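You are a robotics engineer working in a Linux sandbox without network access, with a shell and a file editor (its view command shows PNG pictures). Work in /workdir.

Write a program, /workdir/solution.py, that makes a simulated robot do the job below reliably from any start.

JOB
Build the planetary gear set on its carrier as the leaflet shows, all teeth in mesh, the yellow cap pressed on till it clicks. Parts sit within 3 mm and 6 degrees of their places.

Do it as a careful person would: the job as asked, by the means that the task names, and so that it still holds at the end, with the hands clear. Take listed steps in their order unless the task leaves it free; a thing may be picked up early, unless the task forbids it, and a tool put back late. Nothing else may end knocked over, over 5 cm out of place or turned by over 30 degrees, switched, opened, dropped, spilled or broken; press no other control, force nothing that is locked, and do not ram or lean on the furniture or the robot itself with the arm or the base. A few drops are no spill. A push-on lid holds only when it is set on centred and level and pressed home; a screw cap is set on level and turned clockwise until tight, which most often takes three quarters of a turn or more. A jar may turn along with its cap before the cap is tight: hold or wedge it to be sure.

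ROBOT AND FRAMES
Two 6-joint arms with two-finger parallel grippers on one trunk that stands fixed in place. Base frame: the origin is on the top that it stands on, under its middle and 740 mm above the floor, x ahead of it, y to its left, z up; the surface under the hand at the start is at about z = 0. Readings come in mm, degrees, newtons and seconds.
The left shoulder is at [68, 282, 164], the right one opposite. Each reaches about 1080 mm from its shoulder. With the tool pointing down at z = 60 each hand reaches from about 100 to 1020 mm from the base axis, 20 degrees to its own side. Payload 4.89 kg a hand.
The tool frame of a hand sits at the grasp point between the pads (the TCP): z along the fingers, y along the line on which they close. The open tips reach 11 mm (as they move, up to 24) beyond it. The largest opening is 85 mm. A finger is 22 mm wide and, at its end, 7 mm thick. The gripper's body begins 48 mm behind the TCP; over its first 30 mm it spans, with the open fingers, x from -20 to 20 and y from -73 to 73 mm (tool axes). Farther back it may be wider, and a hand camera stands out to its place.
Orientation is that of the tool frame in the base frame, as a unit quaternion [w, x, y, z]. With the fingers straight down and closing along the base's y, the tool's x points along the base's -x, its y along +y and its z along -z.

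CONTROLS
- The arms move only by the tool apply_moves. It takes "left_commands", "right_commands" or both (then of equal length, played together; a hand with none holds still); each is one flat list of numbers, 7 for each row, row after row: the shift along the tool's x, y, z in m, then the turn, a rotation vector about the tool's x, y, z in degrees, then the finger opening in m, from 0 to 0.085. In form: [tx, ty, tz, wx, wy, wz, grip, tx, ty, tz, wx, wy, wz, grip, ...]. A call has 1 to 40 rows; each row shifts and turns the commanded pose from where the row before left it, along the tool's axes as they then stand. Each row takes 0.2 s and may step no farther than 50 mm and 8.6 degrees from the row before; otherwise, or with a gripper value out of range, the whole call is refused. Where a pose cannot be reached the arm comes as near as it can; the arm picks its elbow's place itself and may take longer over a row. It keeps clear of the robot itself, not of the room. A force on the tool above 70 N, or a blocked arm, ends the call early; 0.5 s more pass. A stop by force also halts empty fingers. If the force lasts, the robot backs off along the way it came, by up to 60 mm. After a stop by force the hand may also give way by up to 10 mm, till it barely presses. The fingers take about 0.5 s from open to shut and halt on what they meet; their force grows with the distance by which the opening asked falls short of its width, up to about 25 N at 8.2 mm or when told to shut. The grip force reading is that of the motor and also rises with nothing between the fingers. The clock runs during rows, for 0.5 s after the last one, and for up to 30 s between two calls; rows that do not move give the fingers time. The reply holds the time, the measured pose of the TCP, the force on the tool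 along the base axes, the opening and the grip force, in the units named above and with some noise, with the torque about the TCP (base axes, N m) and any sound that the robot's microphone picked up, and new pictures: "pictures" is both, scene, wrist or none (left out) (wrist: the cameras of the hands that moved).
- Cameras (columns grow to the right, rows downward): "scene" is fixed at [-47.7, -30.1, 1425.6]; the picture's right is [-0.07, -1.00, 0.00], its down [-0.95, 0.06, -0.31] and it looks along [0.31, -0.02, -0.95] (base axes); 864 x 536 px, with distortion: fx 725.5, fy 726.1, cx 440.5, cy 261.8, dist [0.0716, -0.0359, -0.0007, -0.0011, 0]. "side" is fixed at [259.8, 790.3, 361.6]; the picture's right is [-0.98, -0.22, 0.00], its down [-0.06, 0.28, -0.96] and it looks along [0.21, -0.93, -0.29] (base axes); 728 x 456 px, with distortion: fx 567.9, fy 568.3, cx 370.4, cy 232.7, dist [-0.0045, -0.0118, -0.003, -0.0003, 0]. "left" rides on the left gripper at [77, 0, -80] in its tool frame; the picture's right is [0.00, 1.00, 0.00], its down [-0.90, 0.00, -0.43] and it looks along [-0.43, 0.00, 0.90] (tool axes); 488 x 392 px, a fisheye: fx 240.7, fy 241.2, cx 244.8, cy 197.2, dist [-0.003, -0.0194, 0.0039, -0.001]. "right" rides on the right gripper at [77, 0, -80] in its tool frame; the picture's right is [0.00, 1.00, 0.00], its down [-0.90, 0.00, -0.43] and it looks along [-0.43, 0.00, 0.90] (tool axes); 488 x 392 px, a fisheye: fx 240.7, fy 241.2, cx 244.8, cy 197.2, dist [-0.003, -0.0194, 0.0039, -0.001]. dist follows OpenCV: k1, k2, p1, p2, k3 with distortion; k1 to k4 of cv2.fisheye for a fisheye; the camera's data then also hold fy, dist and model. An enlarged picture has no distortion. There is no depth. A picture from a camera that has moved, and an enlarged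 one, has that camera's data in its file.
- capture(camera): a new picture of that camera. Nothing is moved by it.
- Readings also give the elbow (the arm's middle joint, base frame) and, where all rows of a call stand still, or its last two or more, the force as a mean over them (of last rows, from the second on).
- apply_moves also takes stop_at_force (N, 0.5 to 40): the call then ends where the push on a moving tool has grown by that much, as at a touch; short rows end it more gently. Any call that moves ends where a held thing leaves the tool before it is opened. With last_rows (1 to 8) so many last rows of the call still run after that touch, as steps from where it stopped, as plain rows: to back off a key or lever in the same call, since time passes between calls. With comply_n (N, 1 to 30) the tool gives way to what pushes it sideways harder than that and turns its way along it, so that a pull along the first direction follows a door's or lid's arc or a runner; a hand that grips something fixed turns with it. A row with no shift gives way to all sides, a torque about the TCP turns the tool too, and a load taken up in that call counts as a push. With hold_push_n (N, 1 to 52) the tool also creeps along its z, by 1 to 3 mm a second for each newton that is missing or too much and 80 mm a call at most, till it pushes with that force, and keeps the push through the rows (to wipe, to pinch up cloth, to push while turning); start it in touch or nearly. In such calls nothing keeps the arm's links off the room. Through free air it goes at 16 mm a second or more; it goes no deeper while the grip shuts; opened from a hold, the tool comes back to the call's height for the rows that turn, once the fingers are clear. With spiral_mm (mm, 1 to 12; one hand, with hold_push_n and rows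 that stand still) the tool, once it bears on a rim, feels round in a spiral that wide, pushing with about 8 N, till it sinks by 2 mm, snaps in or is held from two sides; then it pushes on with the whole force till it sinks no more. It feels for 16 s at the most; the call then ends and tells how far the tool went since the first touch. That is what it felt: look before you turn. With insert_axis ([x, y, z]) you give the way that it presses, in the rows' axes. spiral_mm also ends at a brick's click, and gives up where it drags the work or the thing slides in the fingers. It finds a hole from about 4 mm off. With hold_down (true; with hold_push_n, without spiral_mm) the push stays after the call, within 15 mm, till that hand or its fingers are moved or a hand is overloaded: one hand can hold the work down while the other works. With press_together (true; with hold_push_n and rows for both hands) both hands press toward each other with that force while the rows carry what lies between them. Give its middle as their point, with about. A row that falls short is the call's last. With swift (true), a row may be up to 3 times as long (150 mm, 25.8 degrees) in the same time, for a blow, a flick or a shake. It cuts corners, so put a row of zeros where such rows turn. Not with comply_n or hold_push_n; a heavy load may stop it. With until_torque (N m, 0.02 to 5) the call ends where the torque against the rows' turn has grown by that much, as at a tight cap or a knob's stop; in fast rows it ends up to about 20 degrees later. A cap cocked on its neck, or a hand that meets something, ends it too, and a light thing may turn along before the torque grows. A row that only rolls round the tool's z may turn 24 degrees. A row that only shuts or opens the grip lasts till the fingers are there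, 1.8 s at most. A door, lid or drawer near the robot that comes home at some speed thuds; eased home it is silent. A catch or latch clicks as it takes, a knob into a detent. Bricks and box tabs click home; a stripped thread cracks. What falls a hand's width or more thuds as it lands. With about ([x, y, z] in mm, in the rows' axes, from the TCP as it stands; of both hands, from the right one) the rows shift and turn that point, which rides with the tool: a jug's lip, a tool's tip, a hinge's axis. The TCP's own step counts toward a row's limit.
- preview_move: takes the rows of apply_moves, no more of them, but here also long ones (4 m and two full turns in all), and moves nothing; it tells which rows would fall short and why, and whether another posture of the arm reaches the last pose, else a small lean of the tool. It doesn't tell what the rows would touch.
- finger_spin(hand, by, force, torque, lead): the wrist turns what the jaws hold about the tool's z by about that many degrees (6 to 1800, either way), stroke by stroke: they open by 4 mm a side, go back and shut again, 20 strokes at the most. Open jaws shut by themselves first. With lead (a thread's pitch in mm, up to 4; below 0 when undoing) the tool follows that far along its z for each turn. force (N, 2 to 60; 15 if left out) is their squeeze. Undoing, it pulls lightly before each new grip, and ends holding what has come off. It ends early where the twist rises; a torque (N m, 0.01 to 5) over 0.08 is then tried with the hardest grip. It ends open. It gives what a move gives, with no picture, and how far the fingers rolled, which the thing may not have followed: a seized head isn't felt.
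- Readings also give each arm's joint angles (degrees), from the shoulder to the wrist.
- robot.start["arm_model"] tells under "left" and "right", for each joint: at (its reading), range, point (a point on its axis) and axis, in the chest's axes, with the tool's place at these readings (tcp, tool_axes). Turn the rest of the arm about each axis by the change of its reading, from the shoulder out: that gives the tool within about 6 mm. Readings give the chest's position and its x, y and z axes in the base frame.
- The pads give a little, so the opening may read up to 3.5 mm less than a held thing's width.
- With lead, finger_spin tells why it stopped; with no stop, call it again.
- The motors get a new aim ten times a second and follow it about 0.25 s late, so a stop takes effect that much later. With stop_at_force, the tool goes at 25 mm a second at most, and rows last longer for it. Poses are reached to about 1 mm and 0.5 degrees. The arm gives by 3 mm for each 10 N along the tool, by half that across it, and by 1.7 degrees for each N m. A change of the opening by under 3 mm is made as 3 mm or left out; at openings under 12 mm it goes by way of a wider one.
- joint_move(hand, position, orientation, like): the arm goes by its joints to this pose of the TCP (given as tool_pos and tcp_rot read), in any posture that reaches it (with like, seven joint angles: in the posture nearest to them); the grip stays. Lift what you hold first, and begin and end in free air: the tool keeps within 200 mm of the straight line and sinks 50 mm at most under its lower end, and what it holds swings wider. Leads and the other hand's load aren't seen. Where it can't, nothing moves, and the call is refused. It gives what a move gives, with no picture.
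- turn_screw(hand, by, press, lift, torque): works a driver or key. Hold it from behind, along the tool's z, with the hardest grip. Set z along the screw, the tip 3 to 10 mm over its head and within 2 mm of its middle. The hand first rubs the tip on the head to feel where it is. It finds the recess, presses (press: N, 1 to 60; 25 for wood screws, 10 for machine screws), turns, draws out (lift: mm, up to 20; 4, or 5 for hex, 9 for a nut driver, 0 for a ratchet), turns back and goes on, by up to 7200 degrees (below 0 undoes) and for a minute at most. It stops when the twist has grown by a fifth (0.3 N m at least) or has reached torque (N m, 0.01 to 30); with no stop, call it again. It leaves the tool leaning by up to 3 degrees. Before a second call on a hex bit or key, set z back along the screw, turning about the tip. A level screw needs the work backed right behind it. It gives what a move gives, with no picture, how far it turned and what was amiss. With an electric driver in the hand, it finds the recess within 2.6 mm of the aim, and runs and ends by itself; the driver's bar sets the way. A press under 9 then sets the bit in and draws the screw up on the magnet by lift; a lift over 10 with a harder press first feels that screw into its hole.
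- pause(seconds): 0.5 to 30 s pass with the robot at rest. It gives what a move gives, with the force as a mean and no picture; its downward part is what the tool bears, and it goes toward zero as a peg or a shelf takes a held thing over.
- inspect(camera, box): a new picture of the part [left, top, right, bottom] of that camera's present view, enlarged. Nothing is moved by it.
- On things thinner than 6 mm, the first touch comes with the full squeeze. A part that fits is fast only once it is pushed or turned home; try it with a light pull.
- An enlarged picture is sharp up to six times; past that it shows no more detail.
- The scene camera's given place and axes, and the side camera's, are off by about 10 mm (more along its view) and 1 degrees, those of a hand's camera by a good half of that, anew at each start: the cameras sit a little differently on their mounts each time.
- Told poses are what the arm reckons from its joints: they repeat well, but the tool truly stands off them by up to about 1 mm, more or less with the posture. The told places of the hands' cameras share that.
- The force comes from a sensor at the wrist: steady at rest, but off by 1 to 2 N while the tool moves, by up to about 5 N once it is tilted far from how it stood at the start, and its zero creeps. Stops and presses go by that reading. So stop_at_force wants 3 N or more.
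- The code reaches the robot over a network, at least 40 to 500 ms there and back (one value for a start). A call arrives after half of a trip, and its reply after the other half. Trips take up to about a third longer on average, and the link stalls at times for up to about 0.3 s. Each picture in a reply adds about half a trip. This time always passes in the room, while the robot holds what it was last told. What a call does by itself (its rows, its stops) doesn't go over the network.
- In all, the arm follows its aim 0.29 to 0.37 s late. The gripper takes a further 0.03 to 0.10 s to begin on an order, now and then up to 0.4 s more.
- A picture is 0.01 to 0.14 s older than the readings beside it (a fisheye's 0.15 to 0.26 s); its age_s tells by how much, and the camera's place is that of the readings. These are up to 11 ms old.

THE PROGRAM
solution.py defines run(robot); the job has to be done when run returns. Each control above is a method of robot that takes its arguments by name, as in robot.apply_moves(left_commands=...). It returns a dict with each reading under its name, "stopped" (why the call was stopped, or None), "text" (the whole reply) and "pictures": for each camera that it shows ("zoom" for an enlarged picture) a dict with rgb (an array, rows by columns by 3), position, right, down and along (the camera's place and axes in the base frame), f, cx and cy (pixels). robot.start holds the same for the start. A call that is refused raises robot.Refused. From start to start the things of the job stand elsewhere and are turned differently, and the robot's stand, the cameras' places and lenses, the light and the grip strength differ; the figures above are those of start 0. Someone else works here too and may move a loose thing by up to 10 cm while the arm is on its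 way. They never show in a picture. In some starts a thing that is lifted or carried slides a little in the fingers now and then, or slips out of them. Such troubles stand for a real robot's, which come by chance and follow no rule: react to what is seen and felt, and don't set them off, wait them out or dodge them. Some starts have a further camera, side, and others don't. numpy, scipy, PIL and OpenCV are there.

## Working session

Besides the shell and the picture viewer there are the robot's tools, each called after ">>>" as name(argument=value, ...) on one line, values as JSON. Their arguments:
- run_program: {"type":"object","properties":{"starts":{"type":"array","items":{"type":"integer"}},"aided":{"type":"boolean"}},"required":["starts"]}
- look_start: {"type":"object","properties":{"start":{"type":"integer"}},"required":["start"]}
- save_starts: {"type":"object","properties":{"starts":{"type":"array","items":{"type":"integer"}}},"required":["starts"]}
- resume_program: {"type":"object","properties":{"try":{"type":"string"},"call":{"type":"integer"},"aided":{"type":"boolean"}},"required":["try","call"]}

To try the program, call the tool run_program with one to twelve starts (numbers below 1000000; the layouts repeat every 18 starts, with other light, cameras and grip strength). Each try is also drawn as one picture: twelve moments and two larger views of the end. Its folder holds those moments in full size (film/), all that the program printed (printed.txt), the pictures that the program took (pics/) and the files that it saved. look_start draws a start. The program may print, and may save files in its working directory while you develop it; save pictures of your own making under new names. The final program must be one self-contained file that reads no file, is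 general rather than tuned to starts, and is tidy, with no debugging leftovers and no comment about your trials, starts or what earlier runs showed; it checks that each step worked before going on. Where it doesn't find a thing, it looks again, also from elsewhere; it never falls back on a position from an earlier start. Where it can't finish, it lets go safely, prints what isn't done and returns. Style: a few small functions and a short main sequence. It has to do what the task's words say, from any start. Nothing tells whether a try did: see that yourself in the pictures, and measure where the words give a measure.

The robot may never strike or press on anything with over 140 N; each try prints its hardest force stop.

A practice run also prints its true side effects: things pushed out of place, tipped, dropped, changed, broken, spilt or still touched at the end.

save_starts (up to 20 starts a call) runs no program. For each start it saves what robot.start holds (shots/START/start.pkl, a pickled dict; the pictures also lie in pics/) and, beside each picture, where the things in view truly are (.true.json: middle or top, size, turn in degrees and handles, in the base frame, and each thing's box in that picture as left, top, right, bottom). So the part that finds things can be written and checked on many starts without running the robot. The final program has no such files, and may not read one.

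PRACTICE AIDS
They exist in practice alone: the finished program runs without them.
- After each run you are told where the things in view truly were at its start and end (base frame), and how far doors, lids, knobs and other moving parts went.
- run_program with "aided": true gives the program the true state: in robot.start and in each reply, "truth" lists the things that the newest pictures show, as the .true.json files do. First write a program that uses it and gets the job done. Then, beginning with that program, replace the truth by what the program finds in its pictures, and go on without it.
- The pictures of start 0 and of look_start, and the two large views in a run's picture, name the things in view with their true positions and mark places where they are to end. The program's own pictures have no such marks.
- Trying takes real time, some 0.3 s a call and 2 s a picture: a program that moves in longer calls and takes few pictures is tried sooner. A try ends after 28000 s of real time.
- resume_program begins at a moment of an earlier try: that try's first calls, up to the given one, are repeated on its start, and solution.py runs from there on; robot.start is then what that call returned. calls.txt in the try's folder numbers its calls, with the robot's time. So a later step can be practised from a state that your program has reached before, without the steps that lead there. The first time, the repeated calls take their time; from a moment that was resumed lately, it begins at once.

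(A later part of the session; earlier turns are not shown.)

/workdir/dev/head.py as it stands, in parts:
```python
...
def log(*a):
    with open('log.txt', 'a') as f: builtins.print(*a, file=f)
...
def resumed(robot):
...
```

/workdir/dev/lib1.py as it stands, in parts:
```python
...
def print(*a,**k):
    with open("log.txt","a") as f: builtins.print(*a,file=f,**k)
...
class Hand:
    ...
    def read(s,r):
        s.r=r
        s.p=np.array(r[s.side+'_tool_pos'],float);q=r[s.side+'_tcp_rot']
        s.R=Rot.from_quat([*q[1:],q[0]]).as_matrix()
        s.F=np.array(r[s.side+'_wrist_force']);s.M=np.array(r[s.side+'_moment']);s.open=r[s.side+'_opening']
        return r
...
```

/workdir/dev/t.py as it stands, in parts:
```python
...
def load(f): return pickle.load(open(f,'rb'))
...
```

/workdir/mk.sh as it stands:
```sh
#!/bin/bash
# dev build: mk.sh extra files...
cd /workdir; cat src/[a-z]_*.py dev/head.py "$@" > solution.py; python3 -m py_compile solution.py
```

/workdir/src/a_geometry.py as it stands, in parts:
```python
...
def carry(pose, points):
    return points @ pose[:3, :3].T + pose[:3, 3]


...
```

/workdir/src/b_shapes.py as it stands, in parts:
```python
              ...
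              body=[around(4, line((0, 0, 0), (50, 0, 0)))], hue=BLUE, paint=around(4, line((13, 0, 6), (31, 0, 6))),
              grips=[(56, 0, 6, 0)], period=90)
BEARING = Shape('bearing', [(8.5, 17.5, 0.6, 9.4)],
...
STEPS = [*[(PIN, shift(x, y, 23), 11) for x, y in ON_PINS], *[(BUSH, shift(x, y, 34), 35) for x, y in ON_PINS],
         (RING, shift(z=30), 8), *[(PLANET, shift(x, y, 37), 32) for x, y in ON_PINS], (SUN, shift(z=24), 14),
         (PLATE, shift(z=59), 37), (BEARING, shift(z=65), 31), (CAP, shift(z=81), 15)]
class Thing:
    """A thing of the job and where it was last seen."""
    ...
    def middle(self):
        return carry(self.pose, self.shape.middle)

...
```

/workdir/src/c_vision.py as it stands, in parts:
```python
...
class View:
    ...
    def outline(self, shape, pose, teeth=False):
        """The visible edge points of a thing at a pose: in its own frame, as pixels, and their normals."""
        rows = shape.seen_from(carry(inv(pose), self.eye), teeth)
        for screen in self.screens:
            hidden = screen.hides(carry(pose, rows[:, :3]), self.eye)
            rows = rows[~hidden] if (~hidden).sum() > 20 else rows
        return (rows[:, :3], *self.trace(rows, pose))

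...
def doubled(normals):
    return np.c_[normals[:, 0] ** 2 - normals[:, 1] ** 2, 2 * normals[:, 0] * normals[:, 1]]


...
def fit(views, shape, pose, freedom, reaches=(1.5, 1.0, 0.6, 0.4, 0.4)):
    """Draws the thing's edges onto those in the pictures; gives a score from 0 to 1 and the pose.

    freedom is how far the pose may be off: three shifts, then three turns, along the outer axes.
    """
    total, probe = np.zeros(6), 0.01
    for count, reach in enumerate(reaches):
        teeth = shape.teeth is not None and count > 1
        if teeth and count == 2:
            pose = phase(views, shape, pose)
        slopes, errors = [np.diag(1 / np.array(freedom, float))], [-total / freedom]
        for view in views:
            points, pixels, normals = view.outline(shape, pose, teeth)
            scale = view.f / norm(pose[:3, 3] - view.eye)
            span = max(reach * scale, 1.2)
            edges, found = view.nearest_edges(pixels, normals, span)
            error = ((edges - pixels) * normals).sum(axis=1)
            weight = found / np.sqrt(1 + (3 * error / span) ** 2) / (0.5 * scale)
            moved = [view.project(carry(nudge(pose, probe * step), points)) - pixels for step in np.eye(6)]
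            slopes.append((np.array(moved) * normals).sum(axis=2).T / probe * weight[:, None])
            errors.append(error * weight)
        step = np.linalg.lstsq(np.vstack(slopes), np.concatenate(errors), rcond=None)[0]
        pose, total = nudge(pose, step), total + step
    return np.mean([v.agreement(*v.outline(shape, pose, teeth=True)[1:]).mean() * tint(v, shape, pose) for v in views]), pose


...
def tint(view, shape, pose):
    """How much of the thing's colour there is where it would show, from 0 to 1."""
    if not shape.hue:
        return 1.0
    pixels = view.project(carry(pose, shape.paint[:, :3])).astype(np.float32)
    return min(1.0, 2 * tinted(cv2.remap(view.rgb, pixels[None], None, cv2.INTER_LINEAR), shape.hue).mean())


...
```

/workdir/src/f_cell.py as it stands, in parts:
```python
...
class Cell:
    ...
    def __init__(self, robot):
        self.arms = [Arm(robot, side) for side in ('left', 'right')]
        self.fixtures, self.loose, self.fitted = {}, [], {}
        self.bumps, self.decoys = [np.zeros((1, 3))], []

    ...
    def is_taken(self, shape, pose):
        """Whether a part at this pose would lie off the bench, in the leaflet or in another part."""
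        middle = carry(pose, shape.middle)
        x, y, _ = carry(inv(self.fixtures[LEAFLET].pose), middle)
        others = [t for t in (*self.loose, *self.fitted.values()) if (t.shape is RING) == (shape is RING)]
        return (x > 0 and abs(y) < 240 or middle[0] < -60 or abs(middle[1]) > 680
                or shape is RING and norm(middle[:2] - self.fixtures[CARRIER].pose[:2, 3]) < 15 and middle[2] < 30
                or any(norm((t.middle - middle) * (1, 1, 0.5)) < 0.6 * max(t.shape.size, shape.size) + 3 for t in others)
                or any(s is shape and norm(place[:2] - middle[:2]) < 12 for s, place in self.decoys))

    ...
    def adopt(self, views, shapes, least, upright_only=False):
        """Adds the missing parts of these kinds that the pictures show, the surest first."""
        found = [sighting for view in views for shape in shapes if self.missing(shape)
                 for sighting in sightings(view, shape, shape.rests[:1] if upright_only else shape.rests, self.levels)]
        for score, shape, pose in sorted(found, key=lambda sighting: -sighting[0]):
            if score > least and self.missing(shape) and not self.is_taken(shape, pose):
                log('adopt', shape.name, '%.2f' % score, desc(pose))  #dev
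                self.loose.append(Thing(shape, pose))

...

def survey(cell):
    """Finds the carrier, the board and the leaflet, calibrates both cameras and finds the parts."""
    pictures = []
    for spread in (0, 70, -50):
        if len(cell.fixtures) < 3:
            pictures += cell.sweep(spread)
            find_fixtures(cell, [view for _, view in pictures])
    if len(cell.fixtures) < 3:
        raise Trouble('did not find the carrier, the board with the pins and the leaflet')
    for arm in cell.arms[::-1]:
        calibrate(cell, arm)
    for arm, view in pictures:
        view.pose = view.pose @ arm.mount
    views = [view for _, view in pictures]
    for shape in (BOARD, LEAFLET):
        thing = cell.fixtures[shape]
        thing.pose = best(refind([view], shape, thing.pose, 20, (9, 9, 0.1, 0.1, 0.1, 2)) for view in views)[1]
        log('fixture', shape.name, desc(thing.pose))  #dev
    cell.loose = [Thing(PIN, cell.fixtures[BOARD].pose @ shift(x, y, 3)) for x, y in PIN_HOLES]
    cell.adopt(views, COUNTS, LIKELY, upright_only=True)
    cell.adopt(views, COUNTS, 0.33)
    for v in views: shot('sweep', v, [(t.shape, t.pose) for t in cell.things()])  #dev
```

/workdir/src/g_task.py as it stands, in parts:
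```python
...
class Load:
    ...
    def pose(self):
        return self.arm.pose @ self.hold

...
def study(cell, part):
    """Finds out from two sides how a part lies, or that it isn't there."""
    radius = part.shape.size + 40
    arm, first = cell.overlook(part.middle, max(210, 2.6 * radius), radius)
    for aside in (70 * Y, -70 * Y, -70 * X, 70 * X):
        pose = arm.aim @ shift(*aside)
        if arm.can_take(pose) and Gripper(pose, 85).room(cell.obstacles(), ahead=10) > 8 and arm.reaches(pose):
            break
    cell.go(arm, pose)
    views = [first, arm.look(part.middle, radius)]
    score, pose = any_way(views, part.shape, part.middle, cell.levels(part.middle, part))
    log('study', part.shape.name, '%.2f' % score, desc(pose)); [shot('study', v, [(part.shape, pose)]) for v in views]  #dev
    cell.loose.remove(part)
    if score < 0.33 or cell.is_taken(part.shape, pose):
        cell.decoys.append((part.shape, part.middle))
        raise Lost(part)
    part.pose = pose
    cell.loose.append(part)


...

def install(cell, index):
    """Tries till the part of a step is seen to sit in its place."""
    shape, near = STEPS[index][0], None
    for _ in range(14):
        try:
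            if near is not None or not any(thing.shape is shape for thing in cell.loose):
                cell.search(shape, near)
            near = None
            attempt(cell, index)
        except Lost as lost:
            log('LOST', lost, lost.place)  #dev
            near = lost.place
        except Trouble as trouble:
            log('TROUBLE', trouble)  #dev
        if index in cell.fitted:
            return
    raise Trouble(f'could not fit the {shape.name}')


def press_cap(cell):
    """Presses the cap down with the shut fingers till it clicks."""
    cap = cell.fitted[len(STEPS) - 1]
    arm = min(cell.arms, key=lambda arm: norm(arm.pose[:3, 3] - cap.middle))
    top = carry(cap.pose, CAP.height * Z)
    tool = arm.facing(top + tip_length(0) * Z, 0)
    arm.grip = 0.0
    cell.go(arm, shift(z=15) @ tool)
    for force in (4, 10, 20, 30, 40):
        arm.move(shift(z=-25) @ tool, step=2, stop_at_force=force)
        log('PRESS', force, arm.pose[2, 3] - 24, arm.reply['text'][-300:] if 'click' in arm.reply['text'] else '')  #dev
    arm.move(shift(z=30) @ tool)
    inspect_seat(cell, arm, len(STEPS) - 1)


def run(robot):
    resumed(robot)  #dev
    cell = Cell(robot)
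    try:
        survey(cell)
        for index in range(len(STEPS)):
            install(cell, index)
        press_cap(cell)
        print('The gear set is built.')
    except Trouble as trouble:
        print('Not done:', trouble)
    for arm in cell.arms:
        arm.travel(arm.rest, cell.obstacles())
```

```bash
cd /workdir && ls runs | tail -8; ls runs/013_start0 | head -100 | tr '\n' ' '; wc -l runs/013_start*/log.txt; grep -v '^   [lr] t\|shot\|also' runs/013_start0/log.txt | tail -75 | cut -c1-170
```

```text
009_start121
009_start123
009_start124
010_start0
011_start0
012_start0
013_start0
013_start19
calls.txt film film.png log.txt p001_sweep.jpg p001_sweep.pkl p002_sweep.jpg p002_sweep.pkl p003_sweep.jpg p003_sweep.pkl p004_sweep.jpg p004_sweep.pkl p005_sweep.jpg p005_sweep.pkl p006_sweep.jpg p006_sweep.pkl p007_sweep.jpg p007_sweep.pkl p008_sweep.jpg p008_sweep.pkl p009_pin.jpg p009_pin.pkl p010_pin.jpg p010_pin.pkl p011_held.jpg p011_held.pkl p012_seat.jpg p012_seat.pkl p013_seat.jpg p013_seat.pkl p014_pin.jpg p014_pin.pkl p015_pin.jpg p015_pin.pkl p016_held.jpg p016_held.pkl p017_seat.jpg p017_seat.pkl p018_seat.jpg p018_seat.pkl p019_pin.jpg p019_pin.pkl p020_pin.jpg p020_pin.pkl p021_held.jpg p021_held.pkl p022_seat.jpg p022_seat.pkl p023_seat.jpg p023_seat.pkl p024_pin.jpg p024_pin.pkl p025_pin.jpg p025_pin.pkl p026_held.jpg p026_held.pkl p027_seat.jpg p027_seat.pkl p028_seat.jpg p028_seat.pkl p029_bush.jpg p029_bush.pkl p030_bush.jpg p030_bush.pkl p031_held.jpg p031_held.pkl p032_seat.jpg p032_seat.pkl p033_seat.jpg p033_seat.pkl p034_bush.jpg p034_bush.pkl p035_bush.jpg p035_bush.pkl p036_search.jpg p036_search.pkl p037_bush.jpg p037_bush.pkl p038_bush.jpg p038_bush.pkl p039_held.jpg p039_held.pkl p040_seat.jpg p040_seat.pkl p041_seat.jpg p041_seat.pkl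 p042_bush.jpg p042_bush.pkl p043_bush.jpg p043_bush.pkl p044_held.jpg p044_held.pkl p045_seat.jpg p045_seat.pkl p046_seat.jpg p046_seat.pkl p047_bush.jpg p047_bush.pkl p048_bush.jpg p048_bush.pkl   449 runs/013_start0/log.txt
  677 runs/013_start19/log.txt
 1126 total
PLAN bush [239.3   58.14   0.  ] tilt 0.0 yaw 0.0 | left [239.3   58.14  29.  ] tilt 0.0 yaw 0.0 
seen 0.90 [240.03  58.36  -0.22] tilt 0.8 yaw 0.0
seen 0.89 [239.97  58.59  -0.1 ] tilt 0.6 yaw 0.1
held 0.74 moved [-0.05  0.1  -0.15] turned [ 0.23  0.26 -0.02]
  height -0.4 [0.6  0.48]
SEAT bush 0.81 [-0.1  -0.52  1.  ] tilt 0.2 yaw 0.0
PLAN bush [180.28  25.41  -0.  ] tilt 0.0 yaw 0.0 | left [180.28  25.41  29.  ] tilt 0.0 yaw -70.0 
seen 0.92 [179.9   25.52   0.27] tilt 0.2 yaw -0.0
seen 0.89 [179.96  25.52   0.24] tilt 0.1 yaw -0.0
held 0.75 moved [-0.05 -0.1  -0.05] turned [-0.16  0.2   0.01]
  height 0.3 [ 0.25 -0.38]
SEAT bush 0.82 [-0.27 -0.53  0.31] tilt 0.2 yaw -0.0
PLAN bush [401.23 299.3   -0.  ] tilt 0.0 yaw 0.0 | left [401.23 299.3   29.  ] tilt 0.0 yaw -90.0 
seen 0.72 [401.86 299.31  -0.36] tilt 0.2 yaw 0.0
seen 0.80 [402.16 299.16   0.28] tilt 0.5 yaw 0.0
held 0.83 moved [-0.04 -0.03  0.37] turned [ 0.08 -0.33  0.01]
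  height 0.4 [ 0.07 -0.29]
SEAT bush 0.78 [-0.66 -0.49  0.22] tilt 0.3 yaw -0.0
PLAN ring gear [ 364.06 -515.02   -0.  ] tilt 0.0 yaw 0.0 | right [ 364.06 -452.02   29.5 ] tilt 0.0 yaw 0.0 
seen 0.77 [ 364.58 -513.84    2.5 ] tilt 1.8 yaw -4.0
seen 0.74 [ 364.49 -514.08    2.9 ] tilt 1.8 yaw -4.0
held 0.38 moved [-0.14  2.61 13.08] turned [-10.45   0.61   0.2 ]
TROUBLE the ring gear slipped out of the fingers
SEAT ring gear 0.72 [-7.77  9.38  2.99] tilt 3.6 yaw -4.2
PLAN ring gear [376.58 -90.37  33.32] tilt 3.6 yaw -4.5 | right [323.61 -53.33  59.06] tilt 3.6 yaw 55.5 
seen 0.77 [376.49 -90.22  33.51] tilt 5.1 yaw -4.7
seen 0.71 [376.5  -90.44  33.53] tilt 5.0 yaw -4.7
held 0.48 moved [0.34 1.17 2.76] turned [-2.67  0.21  0.25]
  height 0.2 [-0.43 -0.26]
SEAT ring gear 0.79 [-0.96  0.2   0.05] tilt 0.2 yaw 0.0
phases [10.41]
PLAN planet gear [ 500.49 -105.32   -0.  ] tilt 0.0 yaw 8.0 | right [ 500.49 -105.32   38.51] tilt 0.0 yaw 38.0 
seen 0.87 [ 500.23 -104.7     0.35] tilt 0.1 yaw 6.5
phases [11.09]
seen 0.78 [ 500.23 -104.74    0.8 ] tilt 0.1 yaw 6.5
phases [11.09]
phases [11.09]
held 0.52 moved [0.02 0.53 0.18] turned [ 1.17 -0.29  0.55]
  height 0.5 [-0.11 -0.19]
SEAT planet gear 0.60 [-0.94  0.84  0.73] tilt 0.2 yaw -10.5
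phases [10.71]
PLAN planet gear [ 227.7  -131.81   -0.  ] tilt 0.0 yaw 20.0 | right [ 227.7  -131.81   38.51] tilt 0.0 yaw 60.0 
seen 0.89 [ 227.72 -131.24    0.53] tilt 0.1 yaw 20.6
phases [-11.1]
seen 0.79 [ 227.85 -131.26   -0.05] tilt 0.1 yaw 20.6
phases [-11.1]
TROUBLE the fingers did not get hold of the planet gear
phases [10.71]
PLAN planet gear [ 227.85 -131.26   -0.05] tilt 0.0 yaw 20.6 | right [ 227.85 -131.26   38.46] tilt 0.0 yaw 61.6 
seen 0.03 [ 248.97 -139.82   -0.05] tilt 0.0 yaw 18.7
study planet gear 0.42 [ 260.17 -147.04  -18.23] tilt 96.9 yaw -140.2
phases [10.71]
TROUBLE found no way to take the planet gear
phases [10.71]
TROUBLE found no way to take the planet gear
phases [10.71]
TROUBLE found no way to take the planet gear
phases [10.71]
TROUBLE found no way to take the planet gear
phases [10.71]
TROUBLE found no way to take the planet gear
phases [10.71]
TROUBLE found no way to take the planet gear
phases [10.71]
TROUBLE found no way to take the planet gear
phases [10.71]
TROUBLE found no way to take the planet gear
phases [10.71]
TROUBLE found no way to take the planet gear
phases [10.71]
TROUBLE found no way to take the planet gear
phases [10.71]
TROUBLE found no way to take the planet gear
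phases [10.71]
TROUBLE found no way to take the planet gear
```

```bash
cd /workdir && grep -n 'PLAN carrier plate' runs/013_start19/log.txt | head -3; n=$(grep -n 'PLAN carrier plate' runs/013_start19/log.txt | head -1 | cut -d: -f1); sed -n "$((n-22)),$((n+32))p" runs/013_start19/log.txt | cut -c1-200
```

```text
497:PLAN carrier plate [ 473.2  -139.26   -0.  ] tilt 0.0 yaw 0.0 | right [ 473.2  -139.26   20.54] tilt 0.0 yaw 45.0 
507:PLAN carrier plate [ 471.94 -139.98    9.13] tilt 0.8 yaw -89.9 | right [ 471.65 -139.99   29.67] tilt 0.8 yaw 45.1 
520:PLAN carrier plate [ 471.56 -139.99   10.09] tilt 0.0 yaw -89.9 | right [ 471.56 -139.99   30.63] tilt 0.0 yaw 45.1 
seen 0.73 [175.69 255.44  -0.48] tilt 0.1 yaw -0.7
   shot p075_sun_gear
phases [ 4.02 -5.73 -1.76  6.5 ]
   l t564 [181.4 248.4 105.9] miss [-0.24  0.16 -0.65  0.04 -0.05  0.39] F [-0.5  0.   0.7] M [0.0, -0.05, 0.02] open 25.2 0.0  
   l t567 [178.1 252.4  63.4] miss [ 0.29 -0.47 -0.42  0.07  0.09 -0.12] F [-0.2 -0.3  0.3] M [0.06, -0.02, 0.02] open 25.2 0.2  
   l t569 [178.1 252.4  63.5] miss [ 0.29 -0.47 -0.32  0.07  0.09 -0.12] F [-0.4  0.1  0.9] M [0.04, -0.05, 0.01] open 16.3 38.4  
   l t570 [178.1 251.7  83.2] miss [ 0.  -0.7 -0.3  0.  -0.   0. ] F [ 0.  -0.4 -2. ] M [0.06, 0.01, 0.0] open 16.3 38.5  
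phases [ 4.02 -5.73 -1.76  6.5 ]
   l t574 [388.1  46.1 121.7] miss [ 0.23 -0.41 -0.4  -0.12  0.23  0.2 ] F [ 0.2 -0.2 -2.2] M [0.02, 0.05, 0.03] open 16.3 38.6  
held 0.60 moved [0.22 0.22 0.29] turned [ 0.18 -0.08  0.02]
   shot p076_held
   l t576 [388.1  45.9  96.9] miss [ 0.23 -0.61 -0.2  -0.04  0.22 -0.32] F [ 0.1  0.2 -1.8] M [0.01, -0.04, 0.02] open 16.3 38.1  
   l t578 [388.2  46.3  87.4] miss [ 0.33 -0.21  1.3  -0.04  0.22 -0.32] F [-0.9  1.   4.3] M [-0.03, 0.01, 0.03] open 16.3 38.8  
  height -0.7 [ 0.1  -0.24]
   l t580 [388.2  46.4  87.4] miss [ 0.33 -0.11  1.3  -0.04  0.22 -0.32] F [-0.1  0.4  0.8] M [-0.07, -0.01, 0.03] open 24.8 0.0  
   l t581 [389.7  44.8 100.5] miss [ 0.43 -0.12 -0.45 -0.04  0.22 -0.32] F [-0.5  0.1  0.4] M [-0.03, -0.04, -0.02] open 24.8 0.2  
   l t582 [394.1  39.8 149.9] miss [ 0.15  0.15 -0.55 -0.04  0.22 -0.32] F [-0.1  0.   0.2] M [-0.01, 0.01, 0.0] open 24.8 0.0  
   l t584 [386.8  47.7 169.5] miss [ 0.22 -0.71 -0.4   0.2   0.16 -0.33] F [ 0.3 -0.4  0.1] M [0.07, 0.05, 0.01] open 85.3 0.1  
   l t587 [435.8  -8.2 170. ] miss [-0.2  -0.19  0.1   0.2   0.16  0.  ] F [-0.7 -0.1  0.2] M [0.01, -0.08, 0.01] open 85.3 0.1  
SEAT sun gear 0.62 [-0.31 -0.21  0.59] tilt 0.3 yaw 1.0
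   shot p077_seat
   shot p078_seat
PLAN carrier plate [ 473.2  -139.26   -0.  ] tilt 0.0 yaw 0.0 | right [ 473.2  -139.26   20.54] tilt 0.0 yaw 45.0 
   l t592 [459.7 420.4 338.9] miss [-0.3   0.4  -1.1   0.    0.11  0.11] F [-0.1 -0.7 -0.1] M [0.11, -0.02, 0.01] open 85.3 0.2  
   r t596 [517.  -94.8 151.9] miss [ 0.78  0.87  1.52  0.04 -0.11 -0.08] F [-0.2  0.2  0.5] M [-0.03, -0.02, 0.02] open 85.3 0.0  
seen 0.52 [ 471.63 -139.34    1.63] tilt 0.3 yaw 0.0
   shot p079_carrier_plate
   r t598 [ 506.7 -116.5  162.8] miss [ 0.4  -0.21  0.34  0.11  0.03 -0.  ] F [0.8 0.7 0.1] M [-0.09, 0.13, 0.0] open 85.3 0.1  
   r t600 [467.3 -58.2 162.6] miss [ 0.14  0.29 -0.09  0.05  0.02 -0.  ] F [ 0.2 -0.4  0.2] M [0.07, 0.02, 0.02] open 85.3 0.1  
study carrier plate 0.79 [ 471.94 -139.98    9.13] tilt 0.8 yaw -89.9
   shot p080_study
   shot p081_study
PLAN carrier plate [ 471.94 -139.98    9.13] tilt 0.8 yaw -89.9 | right [ 471.65 -139.99   29.67] tilt 0.8 yaw 45.1 
   r t606 [512.3 -96.2 160.8] miss [-0.45  0.15  0.68  0.08 -0.02  0.08] F [-0.3  0.8  0.3] M [-0.12, -0.02, 0.03] open 85.3 0.0  
seen 0.80 [ 471.59 -139.98    9.67] tilt 0.5 yaw -89.9
   shot p082_carrier_plate
   r t608 [ 471.8 -140.    96.1] miss [ 0.21 -0.02  0.89 -0.11 -0.04 -0.09] F [-0.3  0.1  0.6] M [-0.01, -0.05, 0.03] open 85.3 0.1  
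seen 0.76 [ 471.56 -139.99   10.09] tilt 0.1 yaw -89.9
   shot p083_carrier_plate
   r t610 [ 471.1 -140.    47.5] miss [-0.46 -0.01 -0.13 -0.11 -0.04 -0.09] F [0.2 0.7 0.6] M [-0.09, 0.02, 0.04] open 64.3 0.1  
   r t611 [ 471.4 -140.1   30.5] miss [-0.16 -0.11 -0.13 -0.11 -0.04 -0.09] F [-0.2  0.4  0.6] M [-0.07, -0.01, 0.03] open 64.3 0.1  
   r t613 [ 471.3 -140.1   30.7] miss [-0.26 -0.11  0.07 -0.11 -0.04 -0.09] F [-1.5 -0.3  2.4] M [-0.01, -0.09, 0.03] open 59.2 38.5  
   r t615 [ 471.3 -140.1   30.7] miss [-0.26 -0.11  0.07 -0.11 -0.04 -0.09] F [-0.1  0.1  0.5] M [-0.01, -0.01, 0.03] open 63.9 0.0  
   r t617 [ 471.2 -140.2   95.7] miss [-0.36 -0.21  0.07  0.04 -0.11 -0.09] F [ 0.3  0.2 -0.3] M [-0.04, 0.04, 0.03] open 63.9 0.2  
TROUBLE the fingers did not get hold of the carrier plate
PLAN carrier plate [ 471.56 -139.99   10.09] tilt 0.0 yaw -89.9 | right [ 471.56 -139.99   30.63] tilt 0.0 yaw 45.1 
   r t619 [514.6 -96.2 160.5] miss [ 0.11  0.12  0.03 -0.11 -0.04 -0.09] F [-0.3  0.   0.3] M [-0.02, -0.05, 0.02] open 84.7 0.0  
seen 0.81 [ 472.4  -140.19    9.89] tilt 0.1 yaw -89.8
   shot p084_carrier_plate
   r t621 [ 471.9 -140.2   95.9] miss [-0.5  -0.01  0.47  0.06  0.15 -0.06] F [-0.4  0.1  0.7] M [-0.02, -0.04, 0.04] open 84.7 0.0  
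seen 0.74 [ 472.19 -140.1     9.47] tilt 0.3 yaw -89.7
   shot p085_carrier_plate
   r t623 [ 472.1 -140.    47.1] miss [-0.09  0.1   0.09  0.06  0.15 -0.09] F [0.3 0.2 1. ] M [-0.03, 0.05, 0.03] open 63.9 0.0  
   r t625 [ 472.1 -140.    29.6] miss [-0.09  0.1  -0.41  0.06  0.15 -0.09] F [-0.5  0.5  0.4] M [-0.07, -0.06, 0.04] open 63.9 0.1  
   r t626 [ 472.2 -140.    29.7] miss [ 0.01  0.1  -0.31  0.17  0.19 -0.09] F [-0.1  0.   0.4] M [0.01, 0.01, 0.04] open 59.2 38.6  
```

```bash
cd /workdir && python3 mont.py m1 3 520 runs/013_start19/p079*.jpg runs/013_start19/p080*.jpg runs/013_start19/p082*.jpg runs/013_start19/p083*.jpg runs/013_start19/p077*.jpg runs/013_start19/p078*.jpg; ls v | head; cat mont.py; grep -n 'did not get hold of the planet' -B 12 -A 14 runs/013_start0/log.txt | cut -c1-190
```

```text
a.png
b.png
c.png
s0.png
s1.png
import cv2,sys,numpy as np
def mont(files,cols,out,w=None,labels=None):
    ims=[cv2.imread(f) if isinstance(f,str) else f for f in files]
    if w: ims=[cv2.resize(i,(w,int(i.shape[0]*w/i.shape[1])),interpolation=cv2.INTER_AREA if i.shape[1]>w else cv2.INTER_CUBIC) for i in ims]
    H=max(i.shape[0] for i in ims);W=max(i.shape[1] for i in ims)
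    rows=(len(ims)+cols-1)//cols
    M=np.zeros((rows*H,cols*W,3),np.uint8)
    for k,i in enumerate(ims):
        r,c=divmod(k,cols);M[r*H:r*H+i.shape[0],c*W:c*W+i.shape[1]]=i
        if labels: cv2.putText(M,str(labels[k]),(c*W+4,r*H+16),0,0.55,(0,0,255),2)
    cv2.imwrite(out,M)
if __name__=='__main__':
    mont(sys.argv[4:],int(sys.argv[2]),sys.argv[1],int(sys.argv[3]) or None)
401-seen 0.89 [ 227.72 -131.24    0.53] tilt 0.1 yaw 20.6
402-   shot p067_planet_gear
403-phases [-11.1]
404-   r t536 [ 227.9 -130.8  104.8] miss [ 0.18  0.44  0.76 -0.26 -0.02  0.21] F [ 0.8  0.2 -0.1] M [-0.02, 0.09, -0.02] open 85.2 0.1  
405-seen 0.79 [ 227.85 -131.26   -0.05] tilt 0.1 yaw 20.6
406-   shot p068_planet_gear
407-phases [-11.1]
408-   r t538 [ 227.8 -131.5   57.5] miss [-0.05 -0.24  0.04 -0.26 -0.02  0.17] F [0.4 0.4 0.2] M [-0.05, 0.06, -0.01] open 34.5 0.1  
409-   r t540 [ 227.8 -131.4   38.1] miss [-0.05 -0.14 -0.36  0.22 -0.14  0.11] F [0.4 0.3 0.2] M [-0.03, 0.03, -0.01] open 34.5 0.0  
410-   r t542 [ 227.8 -131.4   38. ] miss [-0.05 -0.14 -0.46  0.22 -0.14  0.11] F [0.5 0.3 0.2] M [-0.01, 0.04, -0.01] open 0.0 20.6  
411-   r t544 [ 227.8 -131.4   38. ] miss [-0.05 -0.14 -0.46  0.22 -0.14  0.11] F [0.5 0.3 0.2] M [-0.02, 0.04, -0.01] open 34.1 0.0  
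412-   r t546 [ 227.5 -131.5  103.4] miss [-0.35 -0.24 -0.06  0.22 -0.14  0.11] F [ 0.5  0.2 -0.2] M [0.0, 0.05, -0.03] open 34.1 0.0  
413:TROUBLE the fingers did not get hold of the planet gear
414-phases [10.71]
415-PLAN planet gear [ 227.85 -131.26   -0.05] tilt 0.0 yaw 20.6 | right [ 227.85 -131.26   38.46] tilt 0.0 yaw 61.6 
416-   r t549 [258.5 -76.5 123.3] miss [ 0.4  -0.44 -0.72  0.26  0.02  0.11] F [0.3 0.3 0.2] M [-0.03, 0.02, -0.01] open 85.2 0.1  
417-seen 0.03 [ 248.97 -139.82   -0.05] tilt 0.0 yaw 18.7
418-   shot p069_planet_gear
419-   r t551 [251.3 -91.1 140.3] miss [-0.17  0.17 -0.2  -0.2  -0.11 -0.11] F [0.7 0.7 0.3] M [-0.08, 0.09, -0.01] open 85.2 0.1  
420-   r t553 [190.9 -56.2 140.6] miss [ 0.02 -0.23  0.32 -0.1  -0.06 -0.21] F [ 0.9  0.2 -0.1] M [0.0, 0.08, -0.02] open 85.2 0.0  
421-study planet gear 0.42 [ 260.17 -147.04  -18.23] tilt 96.9 yaw -140.2
422-   shot p070_study
423-   shot p071_study
424-phases [10.71]
425-TROUBLE found no way to take the planet gear
426-phases [10.71]
427-TROUBLE found no way to take the planet gearTraceback (most recent call last):
  File "/workdir/mont.py", line 13, in <module>
    mont(sys.argv[4:],int(sys.argv[2]),sys.argv[1],int(sys.argv[3]) or None)
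    ~~~~^^^^^^^^^^^^^^^^^^^^^^^^^^^^^^^^^^^^^^^^^^^^^^^^^^^^^^^^^^^^^^^^^^^^
  File "/workdir/mont.py", line 11, in mont
    cv2.imwrite(out,M)
    ~~~~~~~~~~~^^^^^^^
cv2.error: OpenCV(4.12.0) /io/opencv/modules/imgcodecs/src/loadsave.cpp:1051: error: (-2:Unspecified error) could not find a writer for the specified extension in function 'imwrite_'
```

```bash
cd /workdir && python3 mont.py v/a.png 3 500 runs/013_start19/p079*.jpg runs/013_start19/p080*.jpg runs/013_start19/p083*.jpg runs/013_start19/p078*.jpg runs/013_start0/p070*.jpg runs/013_start0/p071*.jpg
```

```text
(no output)
```

View /workdir/v/a.png

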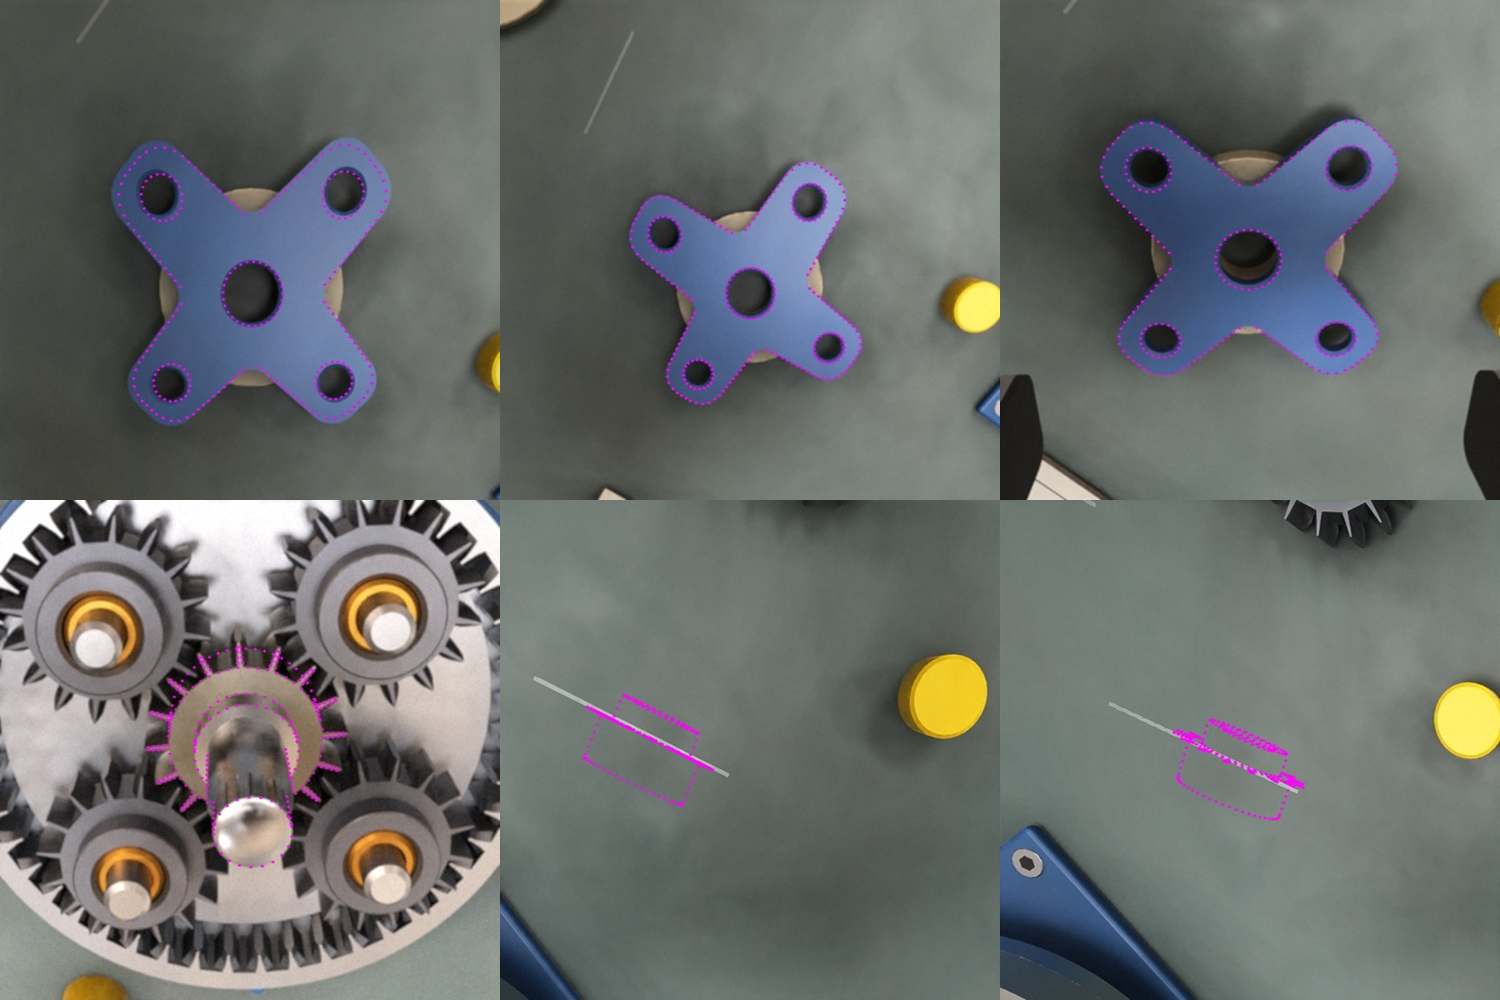

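```bash
cd /workdir && ls shots | tr '\n' ' '; python3 - <<'E'
import json,glob
f=sorted(glob.glob('shots/0/pics/*scene*.true.json')+glob.glob('shots/0/*scene*.true.json'))
print(f)
d=json.load(open(f[0]))
print(type(d), list(d)[:5] if isinstance(d,dict) else len(d))
L=d if isinstance(d,list) else d.get('things',d)
for t in L: print({k:v for k,v in t.items() if k!='box'})
E
```

```text
0 1 10 1002 1004 11 12 13 14 15 16 17 18 2 20 22 27 3 33 4 5 500002 500004 6 7 8 9 ['shots/0/pics/000_scene.true.json']
<class 'dict'> ['time_s', 'things']
{'name': 'planet pin', 'centre': [427.0, 246.0, 26.0], 'size': [10.0, 10.0, 46.0], 'yaw': -90.0, 'tilt': 0, 'foot_top_z': [3.0, 49.0]}
{'name': 'flanged bush', 'centre': [403.0, 299.0, 12.0], 'size': [22.0, 22.0, 24.0], 'yaw': 151.0, 'tilt': 0, 'foot_top_z': [0.0, 25.0]}
{'name': 'planet gear', 'centre': [501.0, -105.0, 11.0], 'size': [44.0, 44.0, 22.0], 'yaw': 164.0, 'tilt': 0, 'foot_top_z': [0.0, 22.0]}
{'name': 'planet pin', 'centre': [427.0, 192.0, 26.0], 'size': [10.0, 10.0, 46.0], 'yaw': -90.0, 'tilt': 0, 'foot_top_z': [3.0, 49.0]}
{'name': 'flanged bush', 'centre': [514.0, 27.0, 12.0], 'size': [22.0, 22.0, 24.0], 'yaw': -74.0, 'tilt': 0, 'foot_top_z': [0.0, 25.0]}
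{'name': 'planet gear', 'centre': [228.0, -132.0, 11.0], 'size': [44.0, 44.0, 22.0], 'yaw': -2.0, 'tilt': 0, 'foot_top_z': [0.0, 22.0]}
{'name': 'planet pin', 'centre': [427.0, 138.0, 26.0], 'size': [10.0, 10.0, 46.0], 'yaw': -90.0, 'tilt': 0, 'foot_top_z': [3.0, 49.0]}
{'name': 'flanged bush', 'centre': [181.0, 25.0, 12.0], 'size': [22.0, 22.0, 24.0], 'yaw': 95.0, 'tilt': 0, 'foot_top_z': [0.0, 25.0]}
{'name': 'planet gear', 'centre': [313.0, -348.0, 11.0], 'size': [44.0, 44.0, 22.0], 'yaw': -140.0, 'tilt': 0, 'foot_top_z': [0.0, 22.0]}
{'name': 'planet pin', 'centre': [427.0, 84.0, 26.0], 'size': [10.0, 10.0, 46.0], 'yaw': -90.0, 'tilt': 0, 'foot_top_z': [3.0, 49.0]}
{'name': 'flanged bush', 'centre': [248.0, 62.0, 12.0], 'size': [22.0, 22.0, 24.0], 'yaw': -112.0, 'tilt': 0, 'foot_top_z': [0.0, 25.0]}
{'name': 'planet gear', 'centre': [258.0, -1.0, 11.0], 'size': [44.0, 44.0, 22.0], 'yaw': -165.0, 'tilt': 0, 'foot_top_z': [0.0, 22.0]}
{'name': 'ring gear', 'centre': [366.0, -514.0, 11.0], 'size': [136.0, 136.0, 17.0], 'yaw': -146.0, 'tilt': 2, 'foot_top_z': [-1.0, 23.0]}
{'name': 'sun gear', 'centre': [193.0, 148.0, 36.0], 'size': [44.0, 44.0, 72.0], 'yaw': 118.0, 'tilt': 0, 'foot_top_z': [0.0, 72.0]}
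{'name': 'carrier plate', 'centre': [468.0, -284.0, 13.0], 'size': [104.0, 104.0, 6.0], 'yaw': -100.0, 'tilt': 0, 'foot_top_z': [10.0, 16.0]}
{'name': 'ball bearing', 'centre': [503.0, -40.0, 5.0], 'size': [35.0, 35.0, 10.0], 'yaw': 11.0, 'tilt': 0, 'foot_top_z': [0.0, 10.0]}
```

View /workdir/start0/pics/000_scene.png

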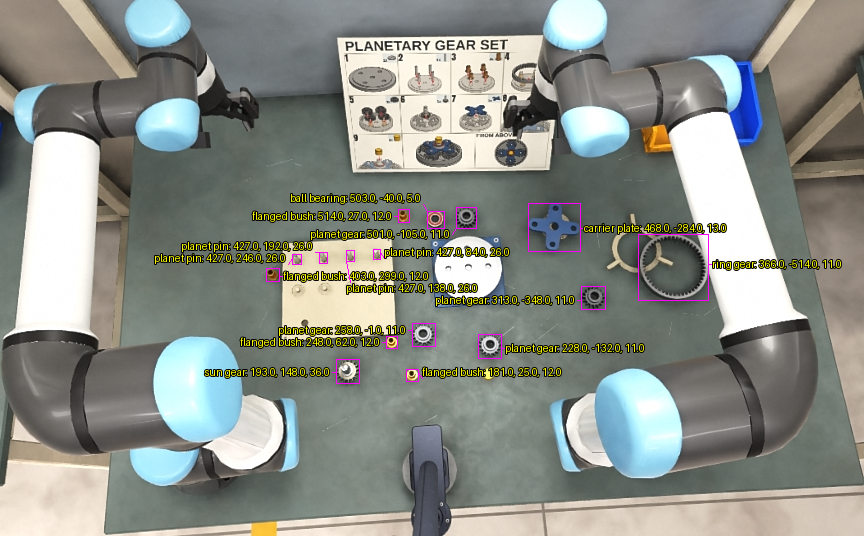

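```bash
cd /workdir && python3 - <<'E'
import json,glob
for s in range(18):
    d=json.load(open(f'shots/{s}/pics/000_scene.true.json'))['things']
    out=[]
    for t in d:
        n=t['name']; z=t['foot_top_z']; 
        if n in('ring gear','carrier plate') or t['tilt']>1 or (z[0]>1 and n!='planet pin') or z[0]<-1:
            out.append(f"{n.split()[0 if n!='carrier plate' and n!='flanged bush' and n!='ball bearing' else 1]} {int(t['centre'][0])},{int(t['centre'][1])} t{t['tilt']} z{int(z[0])}")
    pins=[t['centre'] for t in d if t['name']=='planet pin']
    print(s,len(d),'pin0',pins[0][:2],'|',' ; '.join(out))
E
```

```text
0 16 pin0 [427.0, 246.0] | ring 366,-514 t2 z-1 ; plate 468,-284 t0 z10
1 16 pin0 [427.0, 396.0] | bush 362,363 t0 z12 ; ring 382,-374 t2 z0 ; plate 470,-140 t0 z10 ; bearing 272,348 t0 z12
2 16 pin0 [427.0, 346.0] | bush 463,235 t0 z12 ; bush 333,408 t99 z-7 ; ring 302,-434 t0 z0 ; plate 470,-190 t0 z10
3 16 pin0 [427.0, 446.0] | ring 199,-257 t0 z0 ; plate 472,-92 t0 z10 ; bearing 333,316 t0 z12
4 16 pin0 [427.0, 346.0] | bush 300,268 t0 z12 ; ring 231,-369 t0 z0 ; sun 552,296 t109 z-23 ; plate 470,-190 t0 z10
5 16 pin0 [427.0, 346.0] | ring 202,-242 t0 z0 ; plate 470,-190 t0 z10 ; bearing 329,278 t0 z12
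6 16 pin0 [427.0, 346.0] | ring 387,-385 t2 z-1 ; plate 476,-190 t0 z10
7 16 pin0 [377.0, 296.0] | bush 332,140 t0 z12 ; ring 341,-455 t2 z0 ; plate 420,-240 t0 z10 ; bearing 279,313 t0 z12
8 16 pin0 [377.0, 346.0] | bush 224,340 t0 z12 ; ring 366,-457 t5 z-1 ; plate 423,-193 t0 z10
9 16 pin0 [427.0, 446.0] | ring 420,-327 t2 z0 ; plate 470,-90 t0 z10 ; bearing 348,245 t31 z-1
10 16 pin0 [377.0, 446.0] | ring 380,-342 t5 z-2 ; plate 420,-90 t0 z10
11 16 pin0 [377.0, 346.0] | bush 344,370 t0 z12 ; ring 290,-404 t2 z0 ; plate 421,-190 t0 z10
12 16 pin0 [327.0, 346.0] | bush 231,294 t0 z12 ; ring 293,-370 t5 z-2 ; plate 370,-190 t0 z10
13 16 pin0 [427.0, 346.0] | ring 409,-434 t2 z-1 ; plate 470,-190 t0 z10
14 16 pin0 [377.0, 396.0] | ring 370,-353 t4 z-2 ; plate 420,-140 t0 z10
15 16 pin0 [427.0, 346.0] | bush 489,371 t99 z-7 ; bush 358,258 t0 z12 ; ring 259,-413 t0 z0 ; plate 470,-190 t0 z10
16 16 pin0 [427.0, 346.0] | ring 210,-307 t0 z0 ; plate 470,-190 t0 z10 ; bearing 250,264 t25 z-2
17 16 pin0 [427.0, 246.0] | ring 325,-481 t5 z0 ; plate 465,-291 t0 z10 ; bearing 325,162 t0 z12
```

```bash
cd /workdir && head -30 runs/013_start19/calls.txt | cut -c1-140; tail -3 runs/013_start19/calls.txt | cut -c1-140; python3 - <<'E'
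import re
def sub(f,a,b):
    s=open(f).read(); assert a in s,(f,a); open(f,'w').write(s.replace(a,b))
sub('src/b_shapes.py',"grips=[(56, 0, 6, 0)], period=90)","grips=[(59.5, 0, 6, 0)], rests=[(0, 10)], period=90)")
sub('src/f_cell.py',"shape.rests[:1] if upright_only else shape.rests, self.levels)]","[r for r in shape.rests if not (r[0] and upright_only)], self.levels)]")
sub('src/c_vision.py',"""    return np.mean([v.agreement(*v.outline(shape, pose, teeth=True)[1:]).mean() * tint(v, shape, pose) for v in views]), pose
""","""    return np.mean([support(view, shape, pose) for view in views]), pose


def support(view, shape, pose):
    \"\"\"How well a picture bears out a pose, from 0 to 1. Edges of both directions count, so that a scratch won't do.\"\"\"
    _, pixels, normals = view.outline(shape, pose, teeth=True)
    agreement, along = view.agreement(pixels, normals), doubled(normals) @ doubled(normals).mean(axis=0) > 0
    weakest = min(agreement[group].sum() / max(group.sum(), 1) for group in (along, ~along))
    return (agreement.mean() + weakest) / 2 * tint(view, shape, pose)
""")
sub('src/g_task.py',"if score < 0.33 or cell.is_taken(part.shape, pose):","if score < 0.3 or cell.is_taken(part.shape, pose):")
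sub('src/f_cell.py',"return (x > 0 and abs(y) < 240 or middle[0] < -60 or abs(middle[1]) > 680","return (x > 0 and abs(y) < 240 or middle[0] < -60 or abs(middle[1]) > 680 or carry(pose, shape.skin)[:, 2].min() < -4")
sub('src/g_task.py',"""            install(cell, index)
""","""            dump(cell, index)  #dev
            install(cell, index)
""")
sub('src/g_task.py',"""        press_cap(cell)
""","""        dump(cell, len(STEPS))  #dev
        press_cap(cell)
""")
sub('src/g_task.py',"    resumed(robot)  #dev\n","    robot = resumed(robot)  #dev\n")
sub('src/g_task.py',"""        survey(cell)
        for index in range(len(STEPS)):
""","""        first = restore(cell)  #dev
        if first is None:  #dev
            survey(cell)
        for index in range(first or 0, len(STEPS)):
""")
E
cat >> dev/head.py <<'E'
    return Counted(robot)
class Counted:
    def __init__(s, robot): s.r, s.start, s.Refused, s.n = robot, robot.start, robot.Refused, 0
    def __getattr__(s, k):
        def call(**kw):
            s.n += 1
            return getattr(s.r, k)(**kw)
        return call
STATE = None
def dump(cell, index):
    T = lambda t: (t.shape.name, t.pose.tolist())
    n = cell.arms[0].robot.n
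    log('STEP', index, 'call', n, 'time', max(a.reply['time_s'] for a in cell.arms), 'cpu %.0f' % time.process_time())
    st = dict(index=index, call=n, arms=[{k: np.array(getattr(a, k)).tolist() for k in ('mount', 'carrier', 'aim', 'grip')} for a in cell.arms], fixtures=[T(t) for t in cell.fixtures.values()], loose=[T(t) for t in cell.loose], fitted={k: T(t) for k, t in cell.fitted.items()})
    open('state_%02d.txt' % index, 'w').write('STATE = ' + repr(st) + '\n')
def restore(cell):
    if not STATE: return None
    K = {s.name: s for s in globals().values() if isinstance(s, Shape)}
    T = lambda n, p: Thing(K[n], np.array(p))
    for a, d in zip(cell.arms, STATE['arms']):
        for k, v in d.items(): setattr(a, k, np.array(v) if k != 'grip' else v)
    cell.fixtures = {K[n]: T(n, p) for n, p in STATE['fixtures']}
    cell.loose = [T(*t) for t in STATE['loose']]
    cell.fitted = {k: T(*t) for k, t in STATE['fitted'].items()}
    cell.arms[0].robot.n += STATE['call']
    return STATE['index']
E
./mk.sh
```

```text
1 4.1 s apply_moves
2 6.0 s apply_moves
3 6.0 s inspect
4 9.4 s apply_moves
5 9.4 s inspect
6 12.7 s apply_moves
7 12.8 s inspect
8 16.5 s apply_moves
9 16.6 s inspect
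10 19.3 s apply_moves
11 21.0 s apply_moves
12 21.0 s inspect
13 24.3 s apply_moves
14 24.4 s inspect
15 27.7 s apply_moves
16 27.8 s inspect
17 31.5 s apply_moves
18 31.5 s inspect
19 47.1 s apply_moves
20 47.1 s inspect
21 51.7 s apply_moves
22 51.8 s inspect
23 55.6 s apply_moves
24 55.6 s inspect
25 59.8 s apply_moves
26 59.8 s inspect
27 63.8 s apply_moves
28 63.9 s inspect
29 67.7 s apply_moves
30 67.7 s inspect
541 777.3 s apply_moves
542 779.0 s apply_moves
543 783.3 s apply_moves
```

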